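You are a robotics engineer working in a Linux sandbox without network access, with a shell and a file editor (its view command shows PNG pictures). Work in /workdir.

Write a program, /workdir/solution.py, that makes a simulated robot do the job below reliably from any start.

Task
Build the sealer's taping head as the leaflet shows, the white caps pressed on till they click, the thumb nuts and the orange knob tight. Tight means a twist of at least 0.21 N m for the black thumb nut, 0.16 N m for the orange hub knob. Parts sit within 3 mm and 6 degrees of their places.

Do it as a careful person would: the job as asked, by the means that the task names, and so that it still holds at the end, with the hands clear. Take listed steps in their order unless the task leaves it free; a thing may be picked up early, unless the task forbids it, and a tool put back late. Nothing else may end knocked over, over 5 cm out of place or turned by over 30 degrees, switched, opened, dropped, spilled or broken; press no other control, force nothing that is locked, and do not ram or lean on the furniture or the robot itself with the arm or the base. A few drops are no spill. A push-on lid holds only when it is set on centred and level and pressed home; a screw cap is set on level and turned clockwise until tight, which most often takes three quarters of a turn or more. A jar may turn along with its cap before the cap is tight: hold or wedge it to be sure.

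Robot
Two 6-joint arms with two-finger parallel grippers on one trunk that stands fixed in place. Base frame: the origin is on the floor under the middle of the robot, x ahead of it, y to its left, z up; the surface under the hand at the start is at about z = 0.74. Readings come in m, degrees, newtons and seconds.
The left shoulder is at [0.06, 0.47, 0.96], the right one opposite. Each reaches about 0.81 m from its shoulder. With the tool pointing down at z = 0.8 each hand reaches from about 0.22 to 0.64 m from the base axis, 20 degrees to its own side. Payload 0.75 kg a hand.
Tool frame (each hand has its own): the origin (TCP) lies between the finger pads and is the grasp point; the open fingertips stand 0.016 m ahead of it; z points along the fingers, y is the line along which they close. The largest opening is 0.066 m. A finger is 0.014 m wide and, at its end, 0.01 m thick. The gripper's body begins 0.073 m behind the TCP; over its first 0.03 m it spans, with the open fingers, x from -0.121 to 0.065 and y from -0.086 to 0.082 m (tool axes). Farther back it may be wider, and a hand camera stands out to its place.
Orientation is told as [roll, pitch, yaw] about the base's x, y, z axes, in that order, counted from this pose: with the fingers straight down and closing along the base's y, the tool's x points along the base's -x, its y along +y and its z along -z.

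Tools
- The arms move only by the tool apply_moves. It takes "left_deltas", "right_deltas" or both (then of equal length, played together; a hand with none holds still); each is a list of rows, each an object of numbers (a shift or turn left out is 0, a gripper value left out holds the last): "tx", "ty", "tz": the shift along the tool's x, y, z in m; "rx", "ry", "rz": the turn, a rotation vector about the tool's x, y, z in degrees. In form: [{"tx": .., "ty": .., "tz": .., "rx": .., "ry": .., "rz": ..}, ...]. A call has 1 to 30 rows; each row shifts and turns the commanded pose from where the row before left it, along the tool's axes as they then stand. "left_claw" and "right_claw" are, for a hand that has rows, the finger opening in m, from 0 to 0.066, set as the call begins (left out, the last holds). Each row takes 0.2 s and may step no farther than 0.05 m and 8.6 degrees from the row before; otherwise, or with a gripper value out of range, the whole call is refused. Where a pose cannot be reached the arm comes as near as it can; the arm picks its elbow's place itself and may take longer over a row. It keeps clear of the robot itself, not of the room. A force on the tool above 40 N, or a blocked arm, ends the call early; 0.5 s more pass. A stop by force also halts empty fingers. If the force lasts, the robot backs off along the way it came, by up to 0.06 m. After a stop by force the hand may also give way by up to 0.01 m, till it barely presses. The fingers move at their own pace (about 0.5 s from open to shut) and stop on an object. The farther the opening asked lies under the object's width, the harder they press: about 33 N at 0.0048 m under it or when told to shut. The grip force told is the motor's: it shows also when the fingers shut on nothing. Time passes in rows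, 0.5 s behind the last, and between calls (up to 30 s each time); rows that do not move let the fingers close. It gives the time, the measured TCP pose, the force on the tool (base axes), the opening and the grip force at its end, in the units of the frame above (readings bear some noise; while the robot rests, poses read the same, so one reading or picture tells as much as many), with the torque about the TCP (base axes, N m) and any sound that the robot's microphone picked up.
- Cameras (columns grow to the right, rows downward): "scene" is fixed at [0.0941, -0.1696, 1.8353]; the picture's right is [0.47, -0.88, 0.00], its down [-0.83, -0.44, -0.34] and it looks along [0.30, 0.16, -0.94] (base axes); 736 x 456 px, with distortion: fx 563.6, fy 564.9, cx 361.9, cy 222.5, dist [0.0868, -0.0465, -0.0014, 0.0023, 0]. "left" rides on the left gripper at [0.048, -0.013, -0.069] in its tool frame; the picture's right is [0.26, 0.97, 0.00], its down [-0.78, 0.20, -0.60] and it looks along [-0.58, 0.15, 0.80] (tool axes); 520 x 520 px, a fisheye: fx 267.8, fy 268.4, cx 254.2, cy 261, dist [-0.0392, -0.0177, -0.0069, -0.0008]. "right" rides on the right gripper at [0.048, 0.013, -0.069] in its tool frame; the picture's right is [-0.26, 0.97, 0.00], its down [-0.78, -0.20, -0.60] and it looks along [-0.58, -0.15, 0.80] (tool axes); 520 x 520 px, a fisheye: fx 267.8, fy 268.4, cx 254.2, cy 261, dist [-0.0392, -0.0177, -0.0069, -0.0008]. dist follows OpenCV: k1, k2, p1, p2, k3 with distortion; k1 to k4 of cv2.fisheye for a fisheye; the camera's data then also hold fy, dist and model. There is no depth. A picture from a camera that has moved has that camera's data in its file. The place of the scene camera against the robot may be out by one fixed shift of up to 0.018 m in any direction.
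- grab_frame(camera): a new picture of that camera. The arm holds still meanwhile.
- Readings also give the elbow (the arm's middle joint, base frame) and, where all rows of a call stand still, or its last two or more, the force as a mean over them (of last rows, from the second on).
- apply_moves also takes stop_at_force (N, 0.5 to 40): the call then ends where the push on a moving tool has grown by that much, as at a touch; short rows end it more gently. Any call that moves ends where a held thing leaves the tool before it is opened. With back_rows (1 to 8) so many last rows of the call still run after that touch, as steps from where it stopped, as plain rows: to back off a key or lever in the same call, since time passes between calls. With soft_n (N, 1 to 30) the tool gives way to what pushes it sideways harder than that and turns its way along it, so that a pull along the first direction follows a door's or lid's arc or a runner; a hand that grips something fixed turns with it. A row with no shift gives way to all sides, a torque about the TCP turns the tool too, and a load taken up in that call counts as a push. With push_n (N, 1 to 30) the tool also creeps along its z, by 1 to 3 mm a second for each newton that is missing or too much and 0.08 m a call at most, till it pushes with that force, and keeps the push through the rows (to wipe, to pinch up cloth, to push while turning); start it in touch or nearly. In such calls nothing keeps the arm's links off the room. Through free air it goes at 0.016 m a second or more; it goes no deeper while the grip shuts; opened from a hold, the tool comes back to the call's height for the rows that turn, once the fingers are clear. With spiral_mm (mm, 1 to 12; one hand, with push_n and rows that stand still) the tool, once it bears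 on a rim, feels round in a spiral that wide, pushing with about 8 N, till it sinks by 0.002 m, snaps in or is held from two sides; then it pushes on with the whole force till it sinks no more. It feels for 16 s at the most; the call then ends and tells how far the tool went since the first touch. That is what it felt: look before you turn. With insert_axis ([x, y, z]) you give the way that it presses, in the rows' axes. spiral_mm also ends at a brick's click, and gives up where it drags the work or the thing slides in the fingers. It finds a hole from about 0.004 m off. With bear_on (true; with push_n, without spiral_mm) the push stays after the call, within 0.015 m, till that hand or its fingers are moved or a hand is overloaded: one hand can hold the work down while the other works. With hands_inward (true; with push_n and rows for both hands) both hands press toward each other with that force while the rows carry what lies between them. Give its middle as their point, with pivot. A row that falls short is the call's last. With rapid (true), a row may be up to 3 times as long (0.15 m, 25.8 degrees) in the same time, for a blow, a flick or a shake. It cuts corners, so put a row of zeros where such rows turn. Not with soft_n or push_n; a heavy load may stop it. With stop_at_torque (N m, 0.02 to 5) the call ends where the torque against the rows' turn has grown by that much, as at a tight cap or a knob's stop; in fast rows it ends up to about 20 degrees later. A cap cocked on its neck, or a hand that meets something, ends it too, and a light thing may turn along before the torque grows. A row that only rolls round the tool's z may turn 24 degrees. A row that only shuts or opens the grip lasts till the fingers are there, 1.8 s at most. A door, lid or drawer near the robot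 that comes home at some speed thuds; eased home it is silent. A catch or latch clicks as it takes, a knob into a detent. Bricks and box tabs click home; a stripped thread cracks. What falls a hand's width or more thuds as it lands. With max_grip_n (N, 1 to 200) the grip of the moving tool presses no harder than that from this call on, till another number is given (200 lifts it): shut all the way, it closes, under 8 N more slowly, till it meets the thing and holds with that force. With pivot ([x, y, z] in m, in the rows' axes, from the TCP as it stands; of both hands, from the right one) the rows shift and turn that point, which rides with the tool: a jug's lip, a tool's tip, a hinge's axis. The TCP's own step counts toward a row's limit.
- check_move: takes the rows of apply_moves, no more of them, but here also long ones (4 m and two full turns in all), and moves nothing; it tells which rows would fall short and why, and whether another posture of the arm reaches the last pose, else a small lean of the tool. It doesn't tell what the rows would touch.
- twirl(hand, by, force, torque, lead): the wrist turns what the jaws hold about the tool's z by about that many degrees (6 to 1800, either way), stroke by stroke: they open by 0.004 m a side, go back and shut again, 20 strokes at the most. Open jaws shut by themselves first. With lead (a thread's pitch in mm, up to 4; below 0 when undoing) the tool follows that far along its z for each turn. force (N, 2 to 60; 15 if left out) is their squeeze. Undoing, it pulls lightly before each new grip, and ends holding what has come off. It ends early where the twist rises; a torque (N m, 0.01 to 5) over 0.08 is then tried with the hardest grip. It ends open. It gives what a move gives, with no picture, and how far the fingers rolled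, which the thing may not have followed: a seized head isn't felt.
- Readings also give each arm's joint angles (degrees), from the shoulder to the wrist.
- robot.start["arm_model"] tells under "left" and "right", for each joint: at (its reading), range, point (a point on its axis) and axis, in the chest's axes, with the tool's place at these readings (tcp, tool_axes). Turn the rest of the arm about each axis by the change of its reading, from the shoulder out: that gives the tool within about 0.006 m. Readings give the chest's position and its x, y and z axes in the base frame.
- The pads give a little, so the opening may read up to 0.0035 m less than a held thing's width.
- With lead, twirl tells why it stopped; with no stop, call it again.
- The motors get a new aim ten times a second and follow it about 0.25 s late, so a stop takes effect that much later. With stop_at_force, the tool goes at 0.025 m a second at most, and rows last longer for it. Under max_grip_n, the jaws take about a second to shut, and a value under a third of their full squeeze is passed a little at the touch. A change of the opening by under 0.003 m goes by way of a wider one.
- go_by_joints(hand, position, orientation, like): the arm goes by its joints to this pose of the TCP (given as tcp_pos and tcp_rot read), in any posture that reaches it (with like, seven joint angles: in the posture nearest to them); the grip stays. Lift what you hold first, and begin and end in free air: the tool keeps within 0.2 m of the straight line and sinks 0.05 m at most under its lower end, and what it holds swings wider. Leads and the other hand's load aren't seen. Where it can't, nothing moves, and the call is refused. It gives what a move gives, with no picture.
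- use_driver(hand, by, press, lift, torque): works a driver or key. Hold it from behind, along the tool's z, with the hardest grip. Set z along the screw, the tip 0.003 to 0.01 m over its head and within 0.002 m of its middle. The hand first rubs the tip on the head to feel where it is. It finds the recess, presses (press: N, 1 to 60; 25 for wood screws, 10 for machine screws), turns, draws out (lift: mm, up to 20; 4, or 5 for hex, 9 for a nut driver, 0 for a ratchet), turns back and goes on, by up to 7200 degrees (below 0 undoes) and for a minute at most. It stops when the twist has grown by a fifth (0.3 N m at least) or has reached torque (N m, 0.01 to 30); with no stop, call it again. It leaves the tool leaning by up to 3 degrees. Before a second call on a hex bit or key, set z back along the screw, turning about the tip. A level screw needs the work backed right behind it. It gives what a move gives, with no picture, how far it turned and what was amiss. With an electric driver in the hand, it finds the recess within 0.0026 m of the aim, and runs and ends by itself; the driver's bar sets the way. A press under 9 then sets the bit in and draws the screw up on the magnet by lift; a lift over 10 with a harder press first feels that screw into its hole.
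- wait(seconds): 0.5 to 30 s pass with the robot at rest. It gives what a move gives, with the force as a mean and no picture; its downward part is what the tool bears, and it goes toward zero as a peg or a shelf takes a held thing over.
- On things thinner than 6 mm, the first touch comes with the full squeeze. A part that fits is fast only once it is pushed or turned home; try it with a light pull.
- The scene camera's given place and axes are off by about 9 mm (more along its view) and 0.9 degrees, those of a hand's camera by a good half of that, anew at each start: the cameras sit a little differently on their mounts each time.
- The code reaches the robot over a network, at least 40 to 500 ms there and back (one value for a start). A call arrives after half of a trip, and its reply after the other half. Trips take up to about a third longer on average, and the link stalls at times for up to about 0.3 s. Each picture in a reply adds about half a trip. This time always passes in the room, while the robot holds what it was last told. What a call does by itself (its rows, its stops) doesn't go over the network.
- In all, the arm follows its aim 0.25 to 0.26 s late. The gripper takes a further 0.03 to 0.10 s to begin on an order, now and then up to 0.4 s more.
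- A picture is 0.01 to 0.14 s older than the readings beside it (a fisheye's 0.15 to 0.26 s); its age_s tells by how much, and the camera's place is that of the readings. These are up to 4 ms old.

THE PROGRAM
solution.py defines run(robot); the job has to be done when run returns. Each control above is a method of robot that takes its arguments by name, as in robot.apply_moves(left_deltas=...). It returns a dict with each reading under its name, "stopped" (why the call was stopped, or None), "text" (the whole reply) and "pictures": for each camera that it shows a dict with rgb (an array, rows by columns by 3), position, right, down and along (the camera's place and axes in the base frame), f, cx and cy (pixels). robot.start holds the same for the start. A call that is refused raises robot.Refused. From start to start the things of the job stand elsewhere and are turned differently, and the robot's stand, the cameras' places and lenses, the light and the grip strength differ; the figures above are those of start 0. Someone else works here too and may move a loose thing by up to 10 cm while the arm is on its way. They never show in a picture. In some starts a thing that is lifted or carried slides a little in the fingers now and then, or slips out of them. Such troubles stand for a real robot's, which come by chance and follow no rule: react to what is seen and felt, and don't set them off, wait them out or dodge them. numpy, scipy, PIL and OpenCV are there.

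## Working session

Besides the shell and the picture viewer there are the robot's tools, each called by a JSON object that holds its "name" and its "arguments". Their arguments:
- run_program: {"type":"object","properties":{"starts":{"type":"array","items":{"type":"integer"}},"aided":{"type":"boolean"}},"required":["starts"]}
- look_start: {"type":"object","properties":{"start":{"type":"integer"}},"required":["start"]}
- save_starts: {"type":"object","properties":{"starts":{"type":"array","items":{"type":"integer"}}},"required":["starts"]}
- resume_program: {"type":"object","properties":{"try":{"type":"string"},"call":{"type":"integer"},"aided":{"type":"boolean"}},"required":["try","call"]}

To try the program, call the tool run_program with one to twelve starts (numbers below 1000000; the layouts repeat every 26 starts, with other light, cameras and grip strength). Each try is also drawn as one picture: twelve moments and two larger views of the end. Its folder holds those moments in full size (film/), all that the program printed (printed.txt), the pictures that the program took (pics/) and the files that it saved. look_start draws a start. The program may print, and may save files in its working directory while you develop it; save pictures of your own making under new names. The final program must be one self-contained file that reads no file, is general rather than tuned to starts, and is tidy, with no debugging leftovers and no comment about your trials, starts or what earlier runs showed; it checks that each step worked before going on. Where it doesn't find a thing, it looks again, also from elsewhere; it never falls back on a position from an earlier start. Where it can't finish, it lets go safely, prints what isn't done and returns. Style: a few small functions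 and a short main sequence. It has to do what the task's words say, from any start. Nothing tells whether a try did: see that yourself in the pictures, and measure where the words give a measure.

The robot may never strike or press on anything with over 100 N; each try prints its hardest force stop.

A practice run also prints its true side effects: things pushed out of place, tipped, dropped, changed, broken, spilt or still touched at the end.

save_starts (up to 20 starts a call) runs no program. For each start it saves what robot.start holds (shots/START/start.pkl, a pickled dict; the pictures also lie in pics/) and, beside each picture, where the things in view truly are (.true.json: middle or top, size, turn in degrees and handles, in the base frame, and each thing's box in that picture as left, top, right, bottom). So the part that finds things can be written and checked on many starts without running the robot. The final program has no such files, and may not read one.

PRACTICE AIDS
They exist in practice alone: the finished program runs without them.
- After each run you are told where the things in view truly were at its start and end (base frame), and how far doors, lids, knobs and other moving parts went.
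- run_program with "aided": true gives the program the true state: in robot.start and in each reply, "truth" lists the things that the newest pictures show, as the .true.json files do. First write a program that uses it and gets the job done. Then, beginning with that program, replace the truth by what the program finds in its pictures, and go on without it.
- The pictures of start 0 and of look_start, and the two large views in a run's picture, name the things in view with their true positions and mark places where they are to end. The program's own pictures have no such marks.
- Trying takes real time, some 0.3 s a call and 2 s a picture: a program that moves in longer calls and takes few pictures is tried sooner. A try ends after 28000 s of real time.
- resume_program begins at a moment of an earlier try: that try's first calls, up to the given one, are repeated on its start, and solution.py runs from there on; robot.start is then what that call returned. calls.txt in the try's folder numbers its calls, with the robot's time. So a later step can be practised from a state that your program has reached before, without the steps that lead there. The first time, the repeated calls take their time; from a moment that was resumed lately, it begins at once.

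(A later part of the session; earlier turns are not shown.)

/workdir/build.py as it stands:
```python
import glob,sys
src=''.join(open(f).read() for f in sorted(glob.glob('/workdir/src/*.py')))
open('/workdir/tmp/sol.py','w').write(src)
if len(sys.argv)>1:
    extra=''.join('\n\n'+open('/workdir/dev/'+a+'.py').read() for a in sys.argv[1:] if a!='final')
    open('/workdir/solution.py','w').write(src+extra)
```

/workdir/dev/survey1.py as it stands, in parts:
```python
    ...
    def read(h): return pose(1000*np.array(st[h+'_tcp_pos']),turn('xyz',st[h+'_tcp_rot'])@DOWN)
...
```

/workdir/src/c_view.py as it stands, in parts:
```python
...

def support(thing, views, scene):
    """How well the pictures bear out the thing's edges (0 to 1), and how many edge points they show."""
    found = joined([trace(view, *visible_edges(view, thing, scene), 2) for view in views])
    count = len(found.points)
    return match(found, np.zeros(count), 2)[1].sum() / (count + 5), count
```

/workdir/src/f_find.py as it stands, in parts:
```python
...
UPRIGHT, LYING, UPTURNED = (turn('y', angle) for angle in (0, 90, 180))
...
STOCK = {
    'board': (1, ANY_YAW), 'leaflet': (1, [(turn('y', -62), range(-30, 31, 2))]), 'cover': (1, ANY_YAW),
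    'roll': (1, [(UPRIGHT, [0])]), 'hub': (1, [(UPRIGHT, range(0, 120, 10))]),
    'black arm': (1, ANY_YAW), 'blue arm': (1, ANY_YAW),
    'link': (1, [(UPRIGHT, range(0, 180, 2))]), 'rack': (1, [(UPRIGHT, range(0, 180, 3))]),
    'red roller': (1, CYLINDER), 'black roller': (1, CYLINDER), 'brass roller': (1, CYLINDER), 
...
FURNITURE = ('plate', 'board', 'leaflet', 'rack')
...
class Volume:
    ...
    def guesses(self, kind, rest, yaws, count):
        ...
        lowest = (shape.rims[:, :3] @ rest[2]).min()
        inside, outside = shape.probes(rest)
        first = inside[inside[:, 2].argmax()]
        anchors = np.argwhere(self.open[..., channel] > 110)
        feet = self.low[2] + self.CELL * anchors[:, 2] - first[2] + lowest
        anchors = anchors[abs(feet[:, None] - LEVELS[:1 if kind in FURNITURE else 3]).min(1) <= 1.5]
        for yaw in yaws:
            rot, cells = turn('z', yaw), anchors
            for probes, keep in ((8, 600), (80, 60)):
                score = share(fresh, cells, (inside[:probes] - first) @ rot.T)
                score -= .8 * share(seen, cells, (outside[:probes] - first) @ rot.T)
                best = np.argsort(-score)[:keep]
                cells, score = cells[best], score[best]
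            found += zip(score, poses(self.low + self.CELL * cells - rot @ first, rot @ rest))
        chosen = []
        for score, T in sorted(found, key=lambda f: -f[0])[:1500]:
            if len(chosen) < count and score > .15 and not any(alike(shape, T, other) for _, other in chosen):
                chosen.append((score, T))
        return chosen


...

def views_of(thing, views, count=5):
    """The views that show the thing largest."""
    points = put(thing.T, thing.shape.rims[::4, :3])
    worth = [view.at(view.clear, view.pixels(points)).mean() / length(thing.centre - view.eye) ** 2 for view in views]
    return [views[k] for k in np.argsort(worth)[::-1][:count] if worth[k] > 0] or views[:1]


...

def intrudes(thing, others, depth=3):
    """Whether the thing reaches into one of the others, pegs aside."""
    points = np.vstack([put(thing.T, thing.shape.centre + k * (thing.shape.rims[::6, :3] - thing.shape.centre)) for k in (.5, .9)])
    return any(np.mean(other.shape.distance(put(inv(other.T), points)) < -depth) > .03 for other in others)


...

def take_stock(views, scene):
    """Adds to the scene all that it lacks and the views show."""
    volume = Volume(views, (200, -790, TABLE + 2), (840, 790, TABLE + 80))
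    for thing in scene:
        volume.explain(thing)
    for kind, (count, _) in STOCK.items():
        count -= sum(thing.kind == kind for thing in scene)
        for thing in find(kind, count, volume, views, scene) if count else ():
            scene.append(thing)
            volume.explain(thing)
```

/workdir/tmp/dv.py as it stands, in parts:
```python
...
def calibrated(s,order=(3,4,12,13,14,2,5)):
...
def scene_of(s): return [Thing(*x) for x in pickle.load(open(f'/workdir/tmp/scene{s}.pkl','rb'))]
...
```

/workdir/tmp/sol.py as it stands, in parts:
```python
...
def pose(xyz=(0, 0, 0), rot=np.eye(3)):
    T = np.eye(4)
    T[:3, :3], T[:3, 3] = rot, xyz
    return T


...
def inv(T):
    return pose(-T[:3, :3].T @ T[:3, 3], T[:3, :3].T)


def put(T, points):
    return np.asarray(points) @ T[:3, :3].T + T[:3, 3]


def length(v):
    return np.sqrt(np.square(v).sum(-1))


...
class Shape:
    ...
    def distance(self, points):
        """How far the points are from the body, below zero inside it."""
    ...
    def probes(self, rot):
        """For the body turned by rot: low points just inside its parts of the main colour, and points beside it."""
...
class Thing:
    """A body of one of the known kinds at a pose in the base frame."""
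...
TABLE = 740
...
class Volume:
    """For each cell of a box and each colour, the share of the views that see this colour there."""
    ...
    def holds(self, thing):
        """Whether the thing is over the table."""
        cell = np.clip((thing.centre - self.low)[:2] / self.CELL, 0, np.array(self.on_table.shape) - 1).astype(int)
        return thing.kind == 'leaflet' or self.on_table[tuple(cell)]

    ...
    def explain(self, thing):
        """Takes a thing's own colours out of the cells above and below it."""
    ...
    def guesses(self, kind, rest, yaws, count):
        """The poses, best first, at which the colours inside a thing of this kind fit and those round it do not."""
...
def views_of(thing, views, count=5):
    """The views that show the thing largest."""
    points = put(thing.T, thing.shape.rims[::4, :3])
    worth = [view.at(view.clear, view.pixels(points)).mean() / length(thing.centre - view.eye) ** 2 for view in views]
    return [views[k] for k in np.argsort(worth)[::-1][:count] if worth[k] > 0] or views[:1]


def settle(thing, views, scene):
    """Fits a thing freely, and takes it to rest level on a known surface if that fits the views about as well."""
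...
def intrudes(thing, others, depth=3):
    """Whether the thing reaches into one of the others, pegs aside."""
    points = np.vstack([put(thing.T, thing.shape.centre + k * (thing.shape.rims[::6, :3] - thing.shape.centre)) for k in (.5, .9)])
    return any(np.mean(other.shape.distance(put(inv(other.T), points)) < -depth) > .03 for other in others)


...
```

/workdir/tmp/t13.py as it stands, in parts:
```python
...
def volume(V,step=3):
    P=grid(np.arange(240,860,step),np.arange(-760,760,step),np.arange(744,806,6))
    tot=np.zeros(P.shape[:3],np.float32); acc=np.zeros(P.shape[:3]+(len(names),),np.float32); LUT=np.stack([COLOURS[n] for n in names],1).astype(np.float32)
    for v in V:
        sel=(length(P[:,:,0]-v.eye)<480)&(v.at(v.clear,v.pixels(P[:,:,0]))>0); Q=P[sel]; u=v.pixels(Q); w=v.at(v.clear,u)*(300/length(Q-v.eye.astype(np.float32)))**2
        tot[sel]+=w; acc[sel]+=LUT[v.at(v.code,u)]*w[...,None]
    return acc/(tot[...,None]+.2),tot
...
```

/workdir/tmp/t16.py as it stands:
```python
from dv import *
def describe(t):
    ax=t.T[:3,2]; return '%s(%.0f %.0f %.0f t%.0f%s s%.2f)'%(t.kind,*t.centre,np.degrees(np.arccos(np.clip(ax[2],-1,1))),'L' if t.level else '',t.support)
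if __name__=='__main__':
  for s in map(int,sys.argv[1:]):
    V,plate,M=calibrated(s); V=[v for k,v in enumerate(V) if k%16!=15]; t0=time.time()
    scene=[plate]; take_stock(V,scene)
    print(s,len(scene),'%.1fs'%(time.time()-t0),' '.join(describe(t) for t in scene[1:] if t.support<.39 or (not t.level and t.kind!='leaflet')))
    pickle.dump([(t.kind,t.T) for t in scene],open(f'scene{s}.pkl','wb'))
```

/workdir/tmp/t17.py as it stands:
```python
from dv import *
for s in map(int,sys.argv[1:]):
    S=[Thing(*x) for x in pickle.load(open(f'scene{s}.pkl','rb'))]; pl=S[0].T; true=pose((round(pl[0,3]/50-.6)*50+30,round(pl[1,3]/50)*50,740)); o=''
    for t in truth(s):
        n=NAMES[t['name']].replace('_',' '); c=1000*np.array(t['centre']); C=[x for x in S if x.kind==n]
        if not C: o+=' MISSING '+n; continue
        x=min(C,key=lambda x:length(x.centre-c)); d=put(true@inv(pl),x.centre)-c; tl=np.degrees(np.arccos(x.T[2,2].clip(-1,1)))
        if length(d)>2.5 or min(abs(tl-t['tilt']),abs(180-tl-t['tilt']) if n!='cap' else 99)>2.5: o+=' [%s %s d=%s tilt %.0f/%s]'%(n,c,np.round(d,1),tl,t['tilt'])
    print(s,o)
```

```bash
cd /workdir/tmp; cat > t19.py <<'E'
from t16 import *
s=int(sys.argv[1]); V,plate,M=calibrated(s); V=[v for k,v in enumerate(V) if k%16!=15]; S=scene_of(s)
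print('missing',[k for k,(n,_) in STOCK.items() if sum(t.kind==k for t in S)<n])
vol=Volume(V,(200,-790,742),(840,790,820))
for kind in sys.argv[2:]:
    order=list(STOCK); S0=[t for t in S if t.kind=='plate' or order.index(t.kind)<order.index(kind)]; keep=vol.open.copy()
    for t in S0: vol.explain(t)
    for rest in STOCK[kind][1]:
        for sc,T in vol.guesses(kind,*rest,7):
            t=Thing(kind,T); c=t.centre; settle(t,views_of(t,V),S0); print('  %.2f'%sc,c.round(),describe(t),vol.holds(t),[o.kind for o in S0 if intrudes(t,[o])])
        print()
    vol.open=keep
E
python3 t19.py 13 nut; python3 t19.py 18 tube rack
```

```text
missing []
  0.72 [ 722. -254.  747.] nut(722 -254 748 t0L s0.63) 1 []
  0.63 [ 320. -236.  747.] nut(319 -236 748 t0L s0.48) 1 []
  0.56 [ 713. -254.  759.] nut(722 -254 748 t0L s0.63) 1 []
  0.50 [ 497. -200.  747.] nut(495 -201 747 t17 s0.26) 1 []
  0.45 [ 497. -197.  759.] nut(495 -201 748 t16 s0.26) 1 []
  0.43 [ 317. -230.  759.] nut(319 -236 748 t0L s0.48) 1 []

  0.65 [ 728. -254.  747.] nut(722 -254 753 t178 s0.39) 1 []
  0.59 [ 719. -254.  759.] nut(722 -254 753 t178 s0.39) 1 []
  0.59 [ 320. -236.  747.] nut(319 -236 757 t180L s0.27) 1 []
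  0.57 [ 500. -200.  747.] nut(498 -202 750 t160 s0.21) 1 []
  0.56 [ 320. -236.  759.] nut(319 -236 757 t180L s0.27) 1 []
  0.45 [ 494. -200.  759.] nut(497 -202 753 t163 s0.21) 1 []

  0.61 [ 715. -254.  754.] nut(718 -255 753 t90L s0.32) 1 []
  0.60 [ 720. -251.  754.] nut(725 -253 749 t80 s0.46) 1 []
  0.60 [ 721. -256.  754.] nut(723 -254 752 t90L s0.41) 1 []
  0.59 [ 717. -252.  754.] nut(717 -252 753 t90L s0.29) 1 []
  0.59 [ 317. -240.  754.] nut(318 -239 753 t90L s0.21) 1 []
  0.56 [ 499. -202.  754.] nut(499 -203 750 t64 s0.25) 1 []
  0.56 [ 717. -255.  754.] nut(724 -257 748 t80 s0.33) 1 []

missing ['tube']
  0.62 [ 672. -208.  770.] tube(673 -207 770 t0L s0.44) 1 []
  0.58 [ 642. -187.  770.] tube(639 -188 780 t0L s0.16) 1 []
  0.55 [ 576. -682.  770.] tube(577 -685 771 t6 s0.05) 1 []
  0.55 [ 636. -190.  785.] tube(639 -188 786 t0L s0.19) 1 []
  0.55 [ 663. -118.  770.] tube(664 -118 770 t0L s0.43) 1 []
  0.54 [ 600. -676.  779.] tube(600 -677 781 t2 s0.07) 1 []
  0.54 [ 654. -676.  779.] tube(656 -679 788 t9 s0.06) 1 []

  0.32 [ 603. -700.  748.] tube(598 -706 744 t90 s0.21) 0 []
  0.32 [ 600. -694.  763.] tube(598 -696 753 t72 s0.11) 0 []
  0.32 [ 615. -700.  748.] tube(618 -706 744 t90 s0.20) 0 []
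  0.31 [ 654. -700.  748.] tube(658 -706 744 t90 s0.21) 0 []
  0.31 [ 269. -375.  763.] tube(266 -374 757 t89 s0.12) 0 []
  0.31 [269. 381. 763.] tube(266 379 758 t90L s0.14) 0 []
  0.31 [ 633. -694.  763.] tube(637 -702 747 t82 s0.13) 0 []

  0.21 [550. 305. 747.] rack(548 305 748 t0L s0.62) 1 []
  0.21 [ 599. -227.  747.] rack(600 -242 753 t4 s0.06) 1 []
  0.18 [576. 371. 747.] rack(572 371 741 t5 s0.11) 1 []
  0.17 [ 611. -233.  747.] rack(600 -241 757 t2 s0.06) 1 []
  0.17 [593. 360. 747.] rack(586 373 743 t7 s0.06) 1 []
  0.17 [564. 368. 747.] rack(554 369 743 t6 s0.11) 1 []
  0.16 [531. 365. 747.] rack(533 366 740 t8 s0.14) 1 []
```

```bash
cd /workdir; python3 - <<'E'
s=open('src/f_find.py').read()
a=s.index("def intrudes("); b=s.index("def take_stock")
s=s[:a]+'''def intrudes(thing, others):
    """Whether the thing reaches into the table or into one of the others."""
    points = put(thing.T, thing.shape.probes(UPRIGHT)[0])
    return points[:, 2].min() < TABLE - 1.5 - thing.shape.radius / 30 or any(
        np.mean(other.shape.distance(put(inv(other.T), points)) < 0) > .1 or length(other.centre - thing.centre) < 12
        for other in others)


def find(kind, count, volume, views, scene):
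    """The things of this kind, up to count of them, that the views bear out."""
    queue, tried, found = [], [], []
    for rest in STOCK[kind][1]:
        things = [Thing(kind, T) for T in volume.guesses(kind, *rest, 60 if kind == 'tube' else 6 * count)]
        things.sort(key=lambda t: -support(t, views_of(t, views, 3), [], 4)[0])
        queue += zip(range(5 * count), things)
    for rank, thing in sorted(queue, key=lambda entry: entry[0]):
        if rank > count and sum(thing.support > (.3 if kind in FURNITURE else .42) for thing in found) == count:
            break
        seen_in = views_of(thing, views, 5 if thing.shape.radius < 100 else 8)
        settle(thing, seen_in, scene)
        shifts = (0, -7, 7) if .2 < thing.support < .42 and abs(thing.T[2, 2]) < .3 and kind != 'leaflet' else (0,)
        for shift in shifts[1:]:
            tried.append(Thing(kind, thing.T @ pose((0, 0, shift))))
            settle(tried[-1], seen_in, scene)
        tried = [t for t in tried + [thing] if t.support > .22]
        found = []
        for thing in sorted(tried, key=lambda t: -t.support):
            if len(found) < count and volume.holds(thing) and not intrudes(thing, scene + found):
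                found.append(thing)
    return found


'''+s[b:]
s=s.replace("for probes, keep in ((8, 600), (80, 60)):","for probes, keep in ((8, 300 + 6000 // len(yaws)), (80, 20 + 1000 // len(yaws))):")
a=s.index("        chosen = []\n"); b=s.index("def views_of")
s=s[:a]+'''        found = np.array([T for score, T in sorted(found, key=lambda f: -f[0]) if score > .15]).reshape(-1, 4, 4)
        centres, axes = found[:, :3] @ (*shape.centre, 1), found[:, :3, 0 if shape.radius > 55 else 2]
        left, chosen = np.arange(len(found)), []
        while len(left) and len(chosen) < count:
            chosen.append(left[0])
            left = left[(length(centres[left] - centres[left[0]]) > 12) | (axes[left] @ axes[left[0]] < .7)]
        return found[chosen]


'''+s[b:]
open('src/f_find.py','w').write(s)
s=open('src/c_view.py').read()
s=s.replace("def support(thing, views, scene):","def support(thing, views, scene, reach=2):").replace("scene), 2) for view in views])","scene), reach) for view in views])").replace("np.zeros(count), 2)[1]","np.zeros(count), reach)[1]")
open('src/c_view.py','w').write(s)
E
python3 build.py; cd tmp; (python3 t16.py 5 6 13 14 16 17 > a.txt 2>&1 & python3 t16.py 18 19 20 21 22 24 > b.txt 2>&1; wait); python3 t17.py 5 6 13 14 16 17 18 19 20 21 22 24 | grep '\['; cat a.txt b.txt
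```

```text
5  [tube [ 515. -567.  770.] d=[-117.1  109.1    9.7] tilt 0/0]
13  [cap [ 485. -372.  757.] d=[-201.9  -36.8   15.8] tilt 75/0] [tube [ 284. -410.  770.] d=[137.8  55.8   9.9] tilt 0/0]
5 23 16.8s board(481 -376 754 t0L s0.32) hub(541 -189 773 t0L s0.38) tube(554 344 752 t90 s0.46)
6 24 22.6s black roller(440 -218 769 t108 s0.50) nut(502 -195 754 t90L s0.31)
13 23 26.4s board(481 -375 754 t0L s0.33) cover(528 435 770 t12 s0.61) hub(578 -172 773 t0L s0.36) knob(407 -263 753 t22 s0.52) nut(495 -201 747 t17 s0.26) cap(284 -409 773 t75 s0.26)
14 24 21.0s board(430 -325 754 t0L s0.38) cover(601 473 773 t8 s0.62) hub(505 -126 773 t0L s0.38)
16 24 23.7s board(421 -322 753 t0L s0.35) cover(404 497 770 t7 s0.56) hub(555 -92 773 t0L s0.38) nut(563 -449 753 t90L s0.37)
17 24 20.7s board(480 -375 753 t0L s0.32) cover(623 426 771 t8 s0.58) link(532 283 761 t0L s0.39) knob(476 -381 766 t180L s0.27)
18 24 16.8s board(481 -375 754 t0L s0.35) hub(571 -165 772 t0L s0.36)
19 24 21.1s board(479 -375 754 t0L s0.32) rack(458 301 748 t0L s0.23) tube(330 -508 748 t90L s0.38) tube(468 -507 747 t90L s0.32)
20 24 20.3s board(431 -326 754 t0L s0.37) hub(572 -143 773 t0L s0.38) cap(253 -185 746 t0L s0.38)
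21 23 19.1s board(479 -376 754 t0L s0.36) hub(543 -163 773 t0L s0.38)
22 24 22.7s board(481 -275 754 t0L s0.36) cover(351 539 770 t10 s0.53) hub(565 -84 773 t0L s0.39) link(385 353 761 t0L s0.38) black roller(444 -150 770 t13 s0.68) knob(471 -302 760 t0L s0.34)
24 24 23.5s board(481 -375 754 t0L s0.34) cover(441 423 772 t7 s0.56) black arm(361 63 772 t0L s0.35) red roller(663 -453 771 t16 s0.70) knob(493 -207 755 t38 s0.44) nut(590 -264 750 t11 s0.48)
```

```bash
cd /workdir; ls; ls src dev tmp runs; wc -l src/*.py; cat build.py
```

```text
build.py
dev
ex1.py
ex2.py
ex3.py
ex4.py
lib0.py
pics
runs
shots
solution.py
src
start0
tmp
dev:
survey1.py

runs:
002_start1
004_start0
005_start15
005_start2
006_start0
006_start1
006_start10
006_start11
006_start2
006_start3
006_start4
006_start5
006_start6
006_start7
006_start8
006_start9
007_start0
007_start2
007_start6
008_start0
008_start2
008_start27
009_start13
009_start14
009_start16
009_start17
009_start18
009_start19
009_start20
009_start21
009_start22
009_start24
009_start5
009_start6

src:
a_base.py
b_parts.py
c_view.py
d_hand.py
e_kinematics.py
f_find.py

tmp:
a.txt
b.txt
ba.py
ba2.py
c9a.pkl
c9b.pkl
cal13.pkl
cal14.pkl
cal16.pkl
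cal17.pkl
cal18.pkl
cal19.pkl
cal20.pkl
cal21.pkl
cal22.pkl
cal24.pkl
cal5.pkl
cal6.pkl
cams.pkl
cols.pkl
core0.py
dv.py
fing.py
fing2.py
geo.py
kin.py
lf.py
m0.png
m1.png
m2.png
models0.py
mounts.pkl
mv.pkl
scene13.pkl
scene14.pkl
scene16.pkl
scene17.pkl
scene18.pkl
scene19.pkl
scene20.pkl
scene21.pkl
scene22.pkl
scene24.pkl
scene5.pkl
scene6.pkl
sol.py
t1.py
t10.py
t11.py
t12.py
t13.py
t14.py
t15.py
t16.py
t17.py
t18.py
t19.py
t2.py
t3.py
t4.py
t5.py
t6.py
t7.py
t8.py
t9.py
truecam.py
zoom.py
  163 src/a_base.py
   60 src/b_parts.py
  193 src/c_view.py
   60 src/d_hand.py
  103 src/e_kinematics.py
  199 src/f_find.py
  778 total
import glob,sys
src=''.join(open(f).read() for f in sorted(glob.glob('/workdir/src/*.py')))
open('/workdir/tmp/sol.py','w').write(src)
if len(sys.argv)>1:
    extra=''.join('\n\n'+open('/workdir/dev/'+a+'.py').read() for a in sys.argv[1:] if a!='final')
    open('/workdir/solution.py','w').write(src+extra)
```

```bash
cd /workdir; cat src/a_base.py src/b_parts.py
```

```text
"""Builds the sealer's taping head. Lengths are in mm and angles in degrees throughout."""
from collections import namedtuple

import cv2
import numpy as np
from scipy.optimize import least_squares
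from scipy.spatial.transform import Rotation

cv2.setNumThreads(1)


# ---------------------------------------------------------------- poses

def pose(xyz=(0, 0, 0), rot=np.eye(3)):
    T = np.eye(4)
    T[:3, :3], T[:3, 3] = rot, xyz
    return T


def turn(axes, degrees):
    return Rotation.from_euler(axes, degrees, degrees=True).as_matrix()


def spin(vector):
    return Rotation.from_rotvec(vector, degrees=True).as_matrix()


def spin_of(rot):
    return Rotation.from_matrix(rot).as_rotvec(degrees=True)


def inv(T):
    return pose(-T[:3, :3].T @ T[:3, 3], T[:3, :3].T)


def put(T, points):
    return np.asarray(points) @ T[:3, :3].T + T[:3, 3]


def length(v):
    return np.sqrt(np.square(v).sum(-1))


def unit(v):
    return v / np.maximum(length(v), 1e-9)[..., None]


def ramp(x, zero, one):
    return np.clip((x - zero) / (one - zero), 0, 1)


# ---------------------------------------------------------------- shapes

# An upright prism: the rectangle of half sizes hx, hy around (x, y), grown by the radius r.
Solid = namedtuple('Solid', 'colour r z0 z1 x y hx hy yaw', defaults=(0, 0, 0, 0, 0))
FLUSH = ('hole', 'bush', 'core')
CORNERS = np.array([(1, 1), (-1, 1), (-1, -1), (1, -1), (1, 1)])


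def outline(solid, step):
    """Points round a prism's cross-section and their outward normals, in the prism's own axes."""
    corners, points, normals = CORNERS * (solid.hx, solid.hy), [], []
    for k in range(4):
        n = int(round(np.pi / 2 * solid.r / step))
        angle = (k + (np.arange(n) + .5) / max(n, 1)) * np.pi / 2
        normals.append(np.c_[np.cos(angle), np.sin(angle)])
        points.append(corners[k] + solid.r * normals[-1])
        n = int(length(corners[k + 1] - corners[k]) / step)
        along = (np.arange(n)[:, None] + .5) / max(n, 1)
        normals.append(np.tile(np.roll([(0, 1), (-1, 0), (0, -1), (1, 0)], -k, 0)[0], (n, 1)))
        points.append(corners[k] * (1 - along) + corners[k + 1] * along + solid.r * normals[-1])
    return np.vstack(points), np.vstack(normals)


class Shape:
    """A rigid body made of prisms, with sample points on its rims and along its rounded sides."""

    def __init__(self, *solids):
        self.solids = solids
        self.frames = np.array([pose((s.x, s.y, 0), turn('z', s.yaw)) for s in solids])
        self.sizes = np.array([(s.r, s.z0, s.z1, s.hx, s.hy) for s in solids], float)
        self.flush = np.array([s.colour in FLUSH for s in solids])
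        self.colours = np.array([s.colour for s in solids])
        rims, sides = [], []
        for k, (s, frame) in enumerate(zip(solids, self.frames)):
            points, normals = outline(s, np.clip((s.r + max(s.hx, s.hy)) / 8, 1.2, 4))
            ones, rot = np.ones(len(points)), frame[:3, :3]
            for z, up in ((s.z1, 1), (s.z0, -1)):
                rims.append(np.c_[put(frame, np.c_[points, z * ones]), normals @ rot.T[:2], up * ones, k * ones])
            for sx, sy in {tuple(c * np.sign((s.hx, s.hy))) for c in CORNERS} if not self.flush[k] else ():
                sides += [(*put(frame, (sx * s.hx, sy * s.hy, z)), *sx * rot[:2, 0], *sy * rot[:2, 1], way, k)
                          for z in np.arange(s.z0 + 1.5, s.z1 - 1, 2) for way in (-1, 1)]
        self.rims, self.sides = np.vstack(rims), np.array(sides).reshape(-1, 9)
        low, high = self.rims[:, :3].min(0), self.rims[:, :3].max(0)
        self.centre, self.radius = (low + high) / 2, length(high - low) / 2

    def distance(self, points):
        """How far the points are from the body, below zero inside it."""
        least = np.inf
        for (r, z0, z1, hx, hy), frame in zip(self.sizes[~self.flush], self.frames[~self.flush]):
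            local = put(inv(frame), points)
            across = abs(local[..., :2]) - (hx, hy)
            across = length(np.maximum(across, 0)) + np.minimum(across.max(-1), 0) - r
            along = np.maximum(z0 - local[..., 2], local[..., 2] - z1)
            outside = np.hypot(np.maximum(across, 0), np.maximum(along, 0))
            least = np.minimum(least, outside + np.minimum(np.maximum(across, along), 0))
        return least

    def probes(self, rot):
        """For the body turned by rot: low points just inside its parts of the main colour, and points beside it."""
        points, side, up, owner = np.split(self.rims, (3, 6, 7), 1)
        owner = owner[:, 0].astype(int)
        main, depth = self.colours[owner] == self.colours[0], np.diff(self.sizes[owner, 1:3]) * up * (0, 0, 1)
        inside, outside = (np.vstack([(points + step * side - d)[main] for d in (unit(depth), depth / 3)]) for step in (-2, 5))
        outside = np.vstack([outside, (points - 3 * side + 6 * unit(depth))[main]])
        beside = abs(np.vstack([side[main], side[main], unit(depth)[main]]) @ rot[2]) < .75
        inside, outside = inside @ rot.T, outside[beside & (self.distance(outside) > 3)] @ rot.T
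        if self.colours[0] == 'steel':
            inside = inside[inside[:, 2] > inside[:, 2].max() - 4]
        top = (points @ rot[2]).min() + 66
        return [np.random.default_rng(0).permutation(a[a[:, 2] < top])[:80] for a in (inside, outside)]

    def edges(self, eye):
        """The edge points that face the eye: place, outward normal, prism, and whether it is an outline."""
        points, side, up, owner = np.split(self.rims, (3, 6, 7), 1)
        owner, sight = owner[:, 0].astype(int), eye - points
        face, flank = sight[:, 2] * up[:, 0] > 0, ((sight * side).sum(1) > 0) & ~self.flush[owner]
        normals = unit(np.cross(sight, np.cross((0, 0, 1), side)))
        normals *= np.sign((normals * np.where(face[:, None], side, up * (0, 0, 1))).sum(1))[:, None]
        rims = [a[face | flank] for a in (points, normals, owner, face != flank)]
        centres, first, second, way, owner = np.split(self.sides, (3, 5, 7, 8), 1)
        owner, sight = owner[:, 0].astype(int), eye[:2] - centres[:, :2]
        radius = self.sizes[owner, 0]
        angle = np.arctan2(sight[:, 1], sight[:, 0]) + way[:, 0] * np.arccos(np.minimum(radius / length(sight), 1))
        normals = np.c_[np.cos(angle), np.sin(angle), 0 * angle]
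        keep = (radius < length(sight)) & ((normals[:, :2] * first).sum(1) >= 0) & ((normals[:, :2] * second).sum(1) >= 0)
        sides = [a[keep] for a in (centres + radius[:, None] * normals, normals, owner, keep)]
        return [np.concatenate(pair) for pair in zip(rims, sides)]

    def hides(self, eye, points, owner=-1):
        """Which of the points lie behind or inside the body, seen from the eye."""
        r, z0, z1, hx, hy = self.sizes.T[..., None]
        start = np.einsum('kji,kj->ki', self.frames[:, :3, :3], eye - self.frames[:, :3, 3])[:, None]
        way = (points - eye) @ self.frames[:, :3, :3]
        slab = (np.array([z0 + .3, z1 - .3]) - start[..., 2]) / (way[..., 2] + 1e-9)
        enter, leave = np.maximum(slab.min(0), 0), np.minimum(slab.max(0), 1)
        half, start, way = np.stack([hx, hy], -1), start[..., :2], way[..., :2]
        scaled = way / (half + r[..., None]) ** 2
        nearest = np.clip(-(start * scaled).sum(-1) / ((way * scaled).sum(-1) + 1e-9), enter, leave)
        inside = length(np.maximum(abs(start + nearest[..., None] * way) - half, 0)) < r - .3
        other = np.arange(len(r))[:, None] != owner
        return ((enter < leave) & inside & other)[~self.flush].any(0)


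class Thing:
    """A body of one of the known kinds at a pose in the base frame."""

    def __init__(self, kind, T):
        self.kind, self.shape, self.T = kind, SHAPES[kind], T

    @property
    def centre(self):
        return put(self.T, self.shape.centre)


# ---------------------------------------------------------------- the parts, each with z = 0 at its foot

TABLE = 740
POSTS = [(38, 134), (38, -134), (-39, 12)]
AXLES = [(37, 58), (27, 0), (33, -58)]
PIVOTS = [(-15, 100), (-15, -100)]
MAST = (135, -30)
AXLE_AT, BLACK_PIN_AT, BLUE_PIN_AT, LINK_HOLE_AT = 85, -32, 34.5, 103


def roller(colour, radius, height, bore, *more):
    return Shape(Solid(colour, radius, 0, height), Solid('hole', bore, 0, height), *more)


def rubber_roller(colour):
    return Shape(Solid(colour, 24, 1.2, 48.8), Solid('bush', 10.4, 0, 50), Solid('hole', 5.6, 0, 50))


def swing_arm(colour, pin):
    tail = min(pin, 0)
    return Shape(Solid(colour, 8.9, 0, 5.8, (AXLE_AT + tail) / 2, 0, (AXLE_AT - tail) / 2),
                 Solid(colour, 10.9, 0, 55.8), Solid('hole', 5.8, 0, 55.8),
                 Solid('steel', 4.9, 6, 57.6, AXLE_AT), Solid('steel', 2.7, 58, 65.6, AXLE_AT),
                 Solid('steel', 5.8, 6, 13.8, pin), Solid('steel', 2.9, 14, 28.5, pin))


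SHAPES = {
    'plate': Shape(
        Solid('yellow', 8, 12.3, 15.8, 0, 0, 47, 142), Solid('grey', 1, 0, 11.8, 0, 0, 49, 179),
        Solid('grey', 8, 12, 15.8, 102, -30, 46, 14), Solid('steel', 3.8, 16, 91.5, *MAST),
        *(Solid('steel', 3.8, 16, 87.7, *at) for at in POSTS),
        *(Solid('steel', 3.9, 16, 71.6, *at) for at in AXLES),
        *(Solid('steel', 4.9, 16, 71.7, *at) for at in PIVOTS),
        *(Solid('steel', 2.4, 16, 25.4, x, side * y) for x, y in ((-28, 74.5), (-43.5, 99.5)) for side in (1, -1)),
        *(Solid('steel', 2, 16, 20.2, 3, side * 160.5, 6, 13.5) for side in (1, -1))),
    'board': Shape(Solid('wood', .5, 0, 9.5, 0, 0, 164, 99),
                   *(Solid('wood', 2.6, 9.5, 27.5, x, y) for x in (0, 66, 132) for y in (-66, 0, 66))),
    'leaflet': Shape(Solid('white', .5, 0, 1, 0, 0, 149.5, 209.5)),
    'rack': Shape(*(Solid('white', 1, 0, 15.3, x, 0, 6, 84) for x in (65, -65)), Solid('white', .5, 0, 4, 0, 0, 60, 11.3)),
    'cover': Shape(
        Solid('yellow', 8, 0, 3.8, 0, 0, 47, 142), Solid('ruddy', 6, 4, 16, 10), Solid('ruddy', 10.9, 16, 33.6, 10),
        Solid('bush', 1, 3.5, 3.9, -27, -79, 12, 33), *(Solid('hole', 4.6, 0, 3.8, *at) for at in POSTS)),
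    'roll': Shape(Solid('brown', 57.9, 0, 48), Solid('core', 40.5, 0, 48), Solid('hole', 37.6, 0, 48)),
    'hub': Shape(Solid('black', 44.9, 0, 3.6), Solid('black', 10.9, 3.6, 65.4), Solid('hole', 4.4, 0, 65.4),
                 *(Solid('black', 2, 3.6, 45.2, *turn('z', a)[:2, 0] * 22, 13, 0, a) for a in (90, 210, 330))),
    'black arm': swing_arm('black', BLACK_PIN_AT),
    'blue arm': swing_arm('blue', BLUE_PIN_AT),
    'link': Shape(Solid('grey', 8.9, 0, 8.8, 0, 0, LINK_HOLE_AT),
                  *(Solid('hole', 4.2, 0, 8.8, side * LINK_HOLE_AT) for side in (1, -1))),
    'red roller': rubber_roller('red'),
    'black roller': rubber_roller('black'),
    'brass roller': roller('brass', 13.8, 53.3, 4.7),
    'white roller': roller('white', 11.9, 53.6, 4.6),
    'knob': Shape(Solid('orange', 17, 7, 19), Solid('orange', 9.4, 0, 7), Solid('hole', 4.3, 0, 19),
                  *(Solid('orange', 6, 7, 18.2, *turn('z', a)[:2, 0] * 13.4) for a in range(0, 360, 60))),
    'nut': Shape(Solid('black', 13.6, 6.5, 15.7), Solid('black', 8.9, 0, 6.5), Solid('hole', 4.2, 0, 15.7)),
    'cap': Shape(Solid('white', 8.9, 0, 12.1), Solid('hole', 3.6, 0, 8)),
    'tube': roller('steel', 7.9, 59.6, 4.4)}
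```

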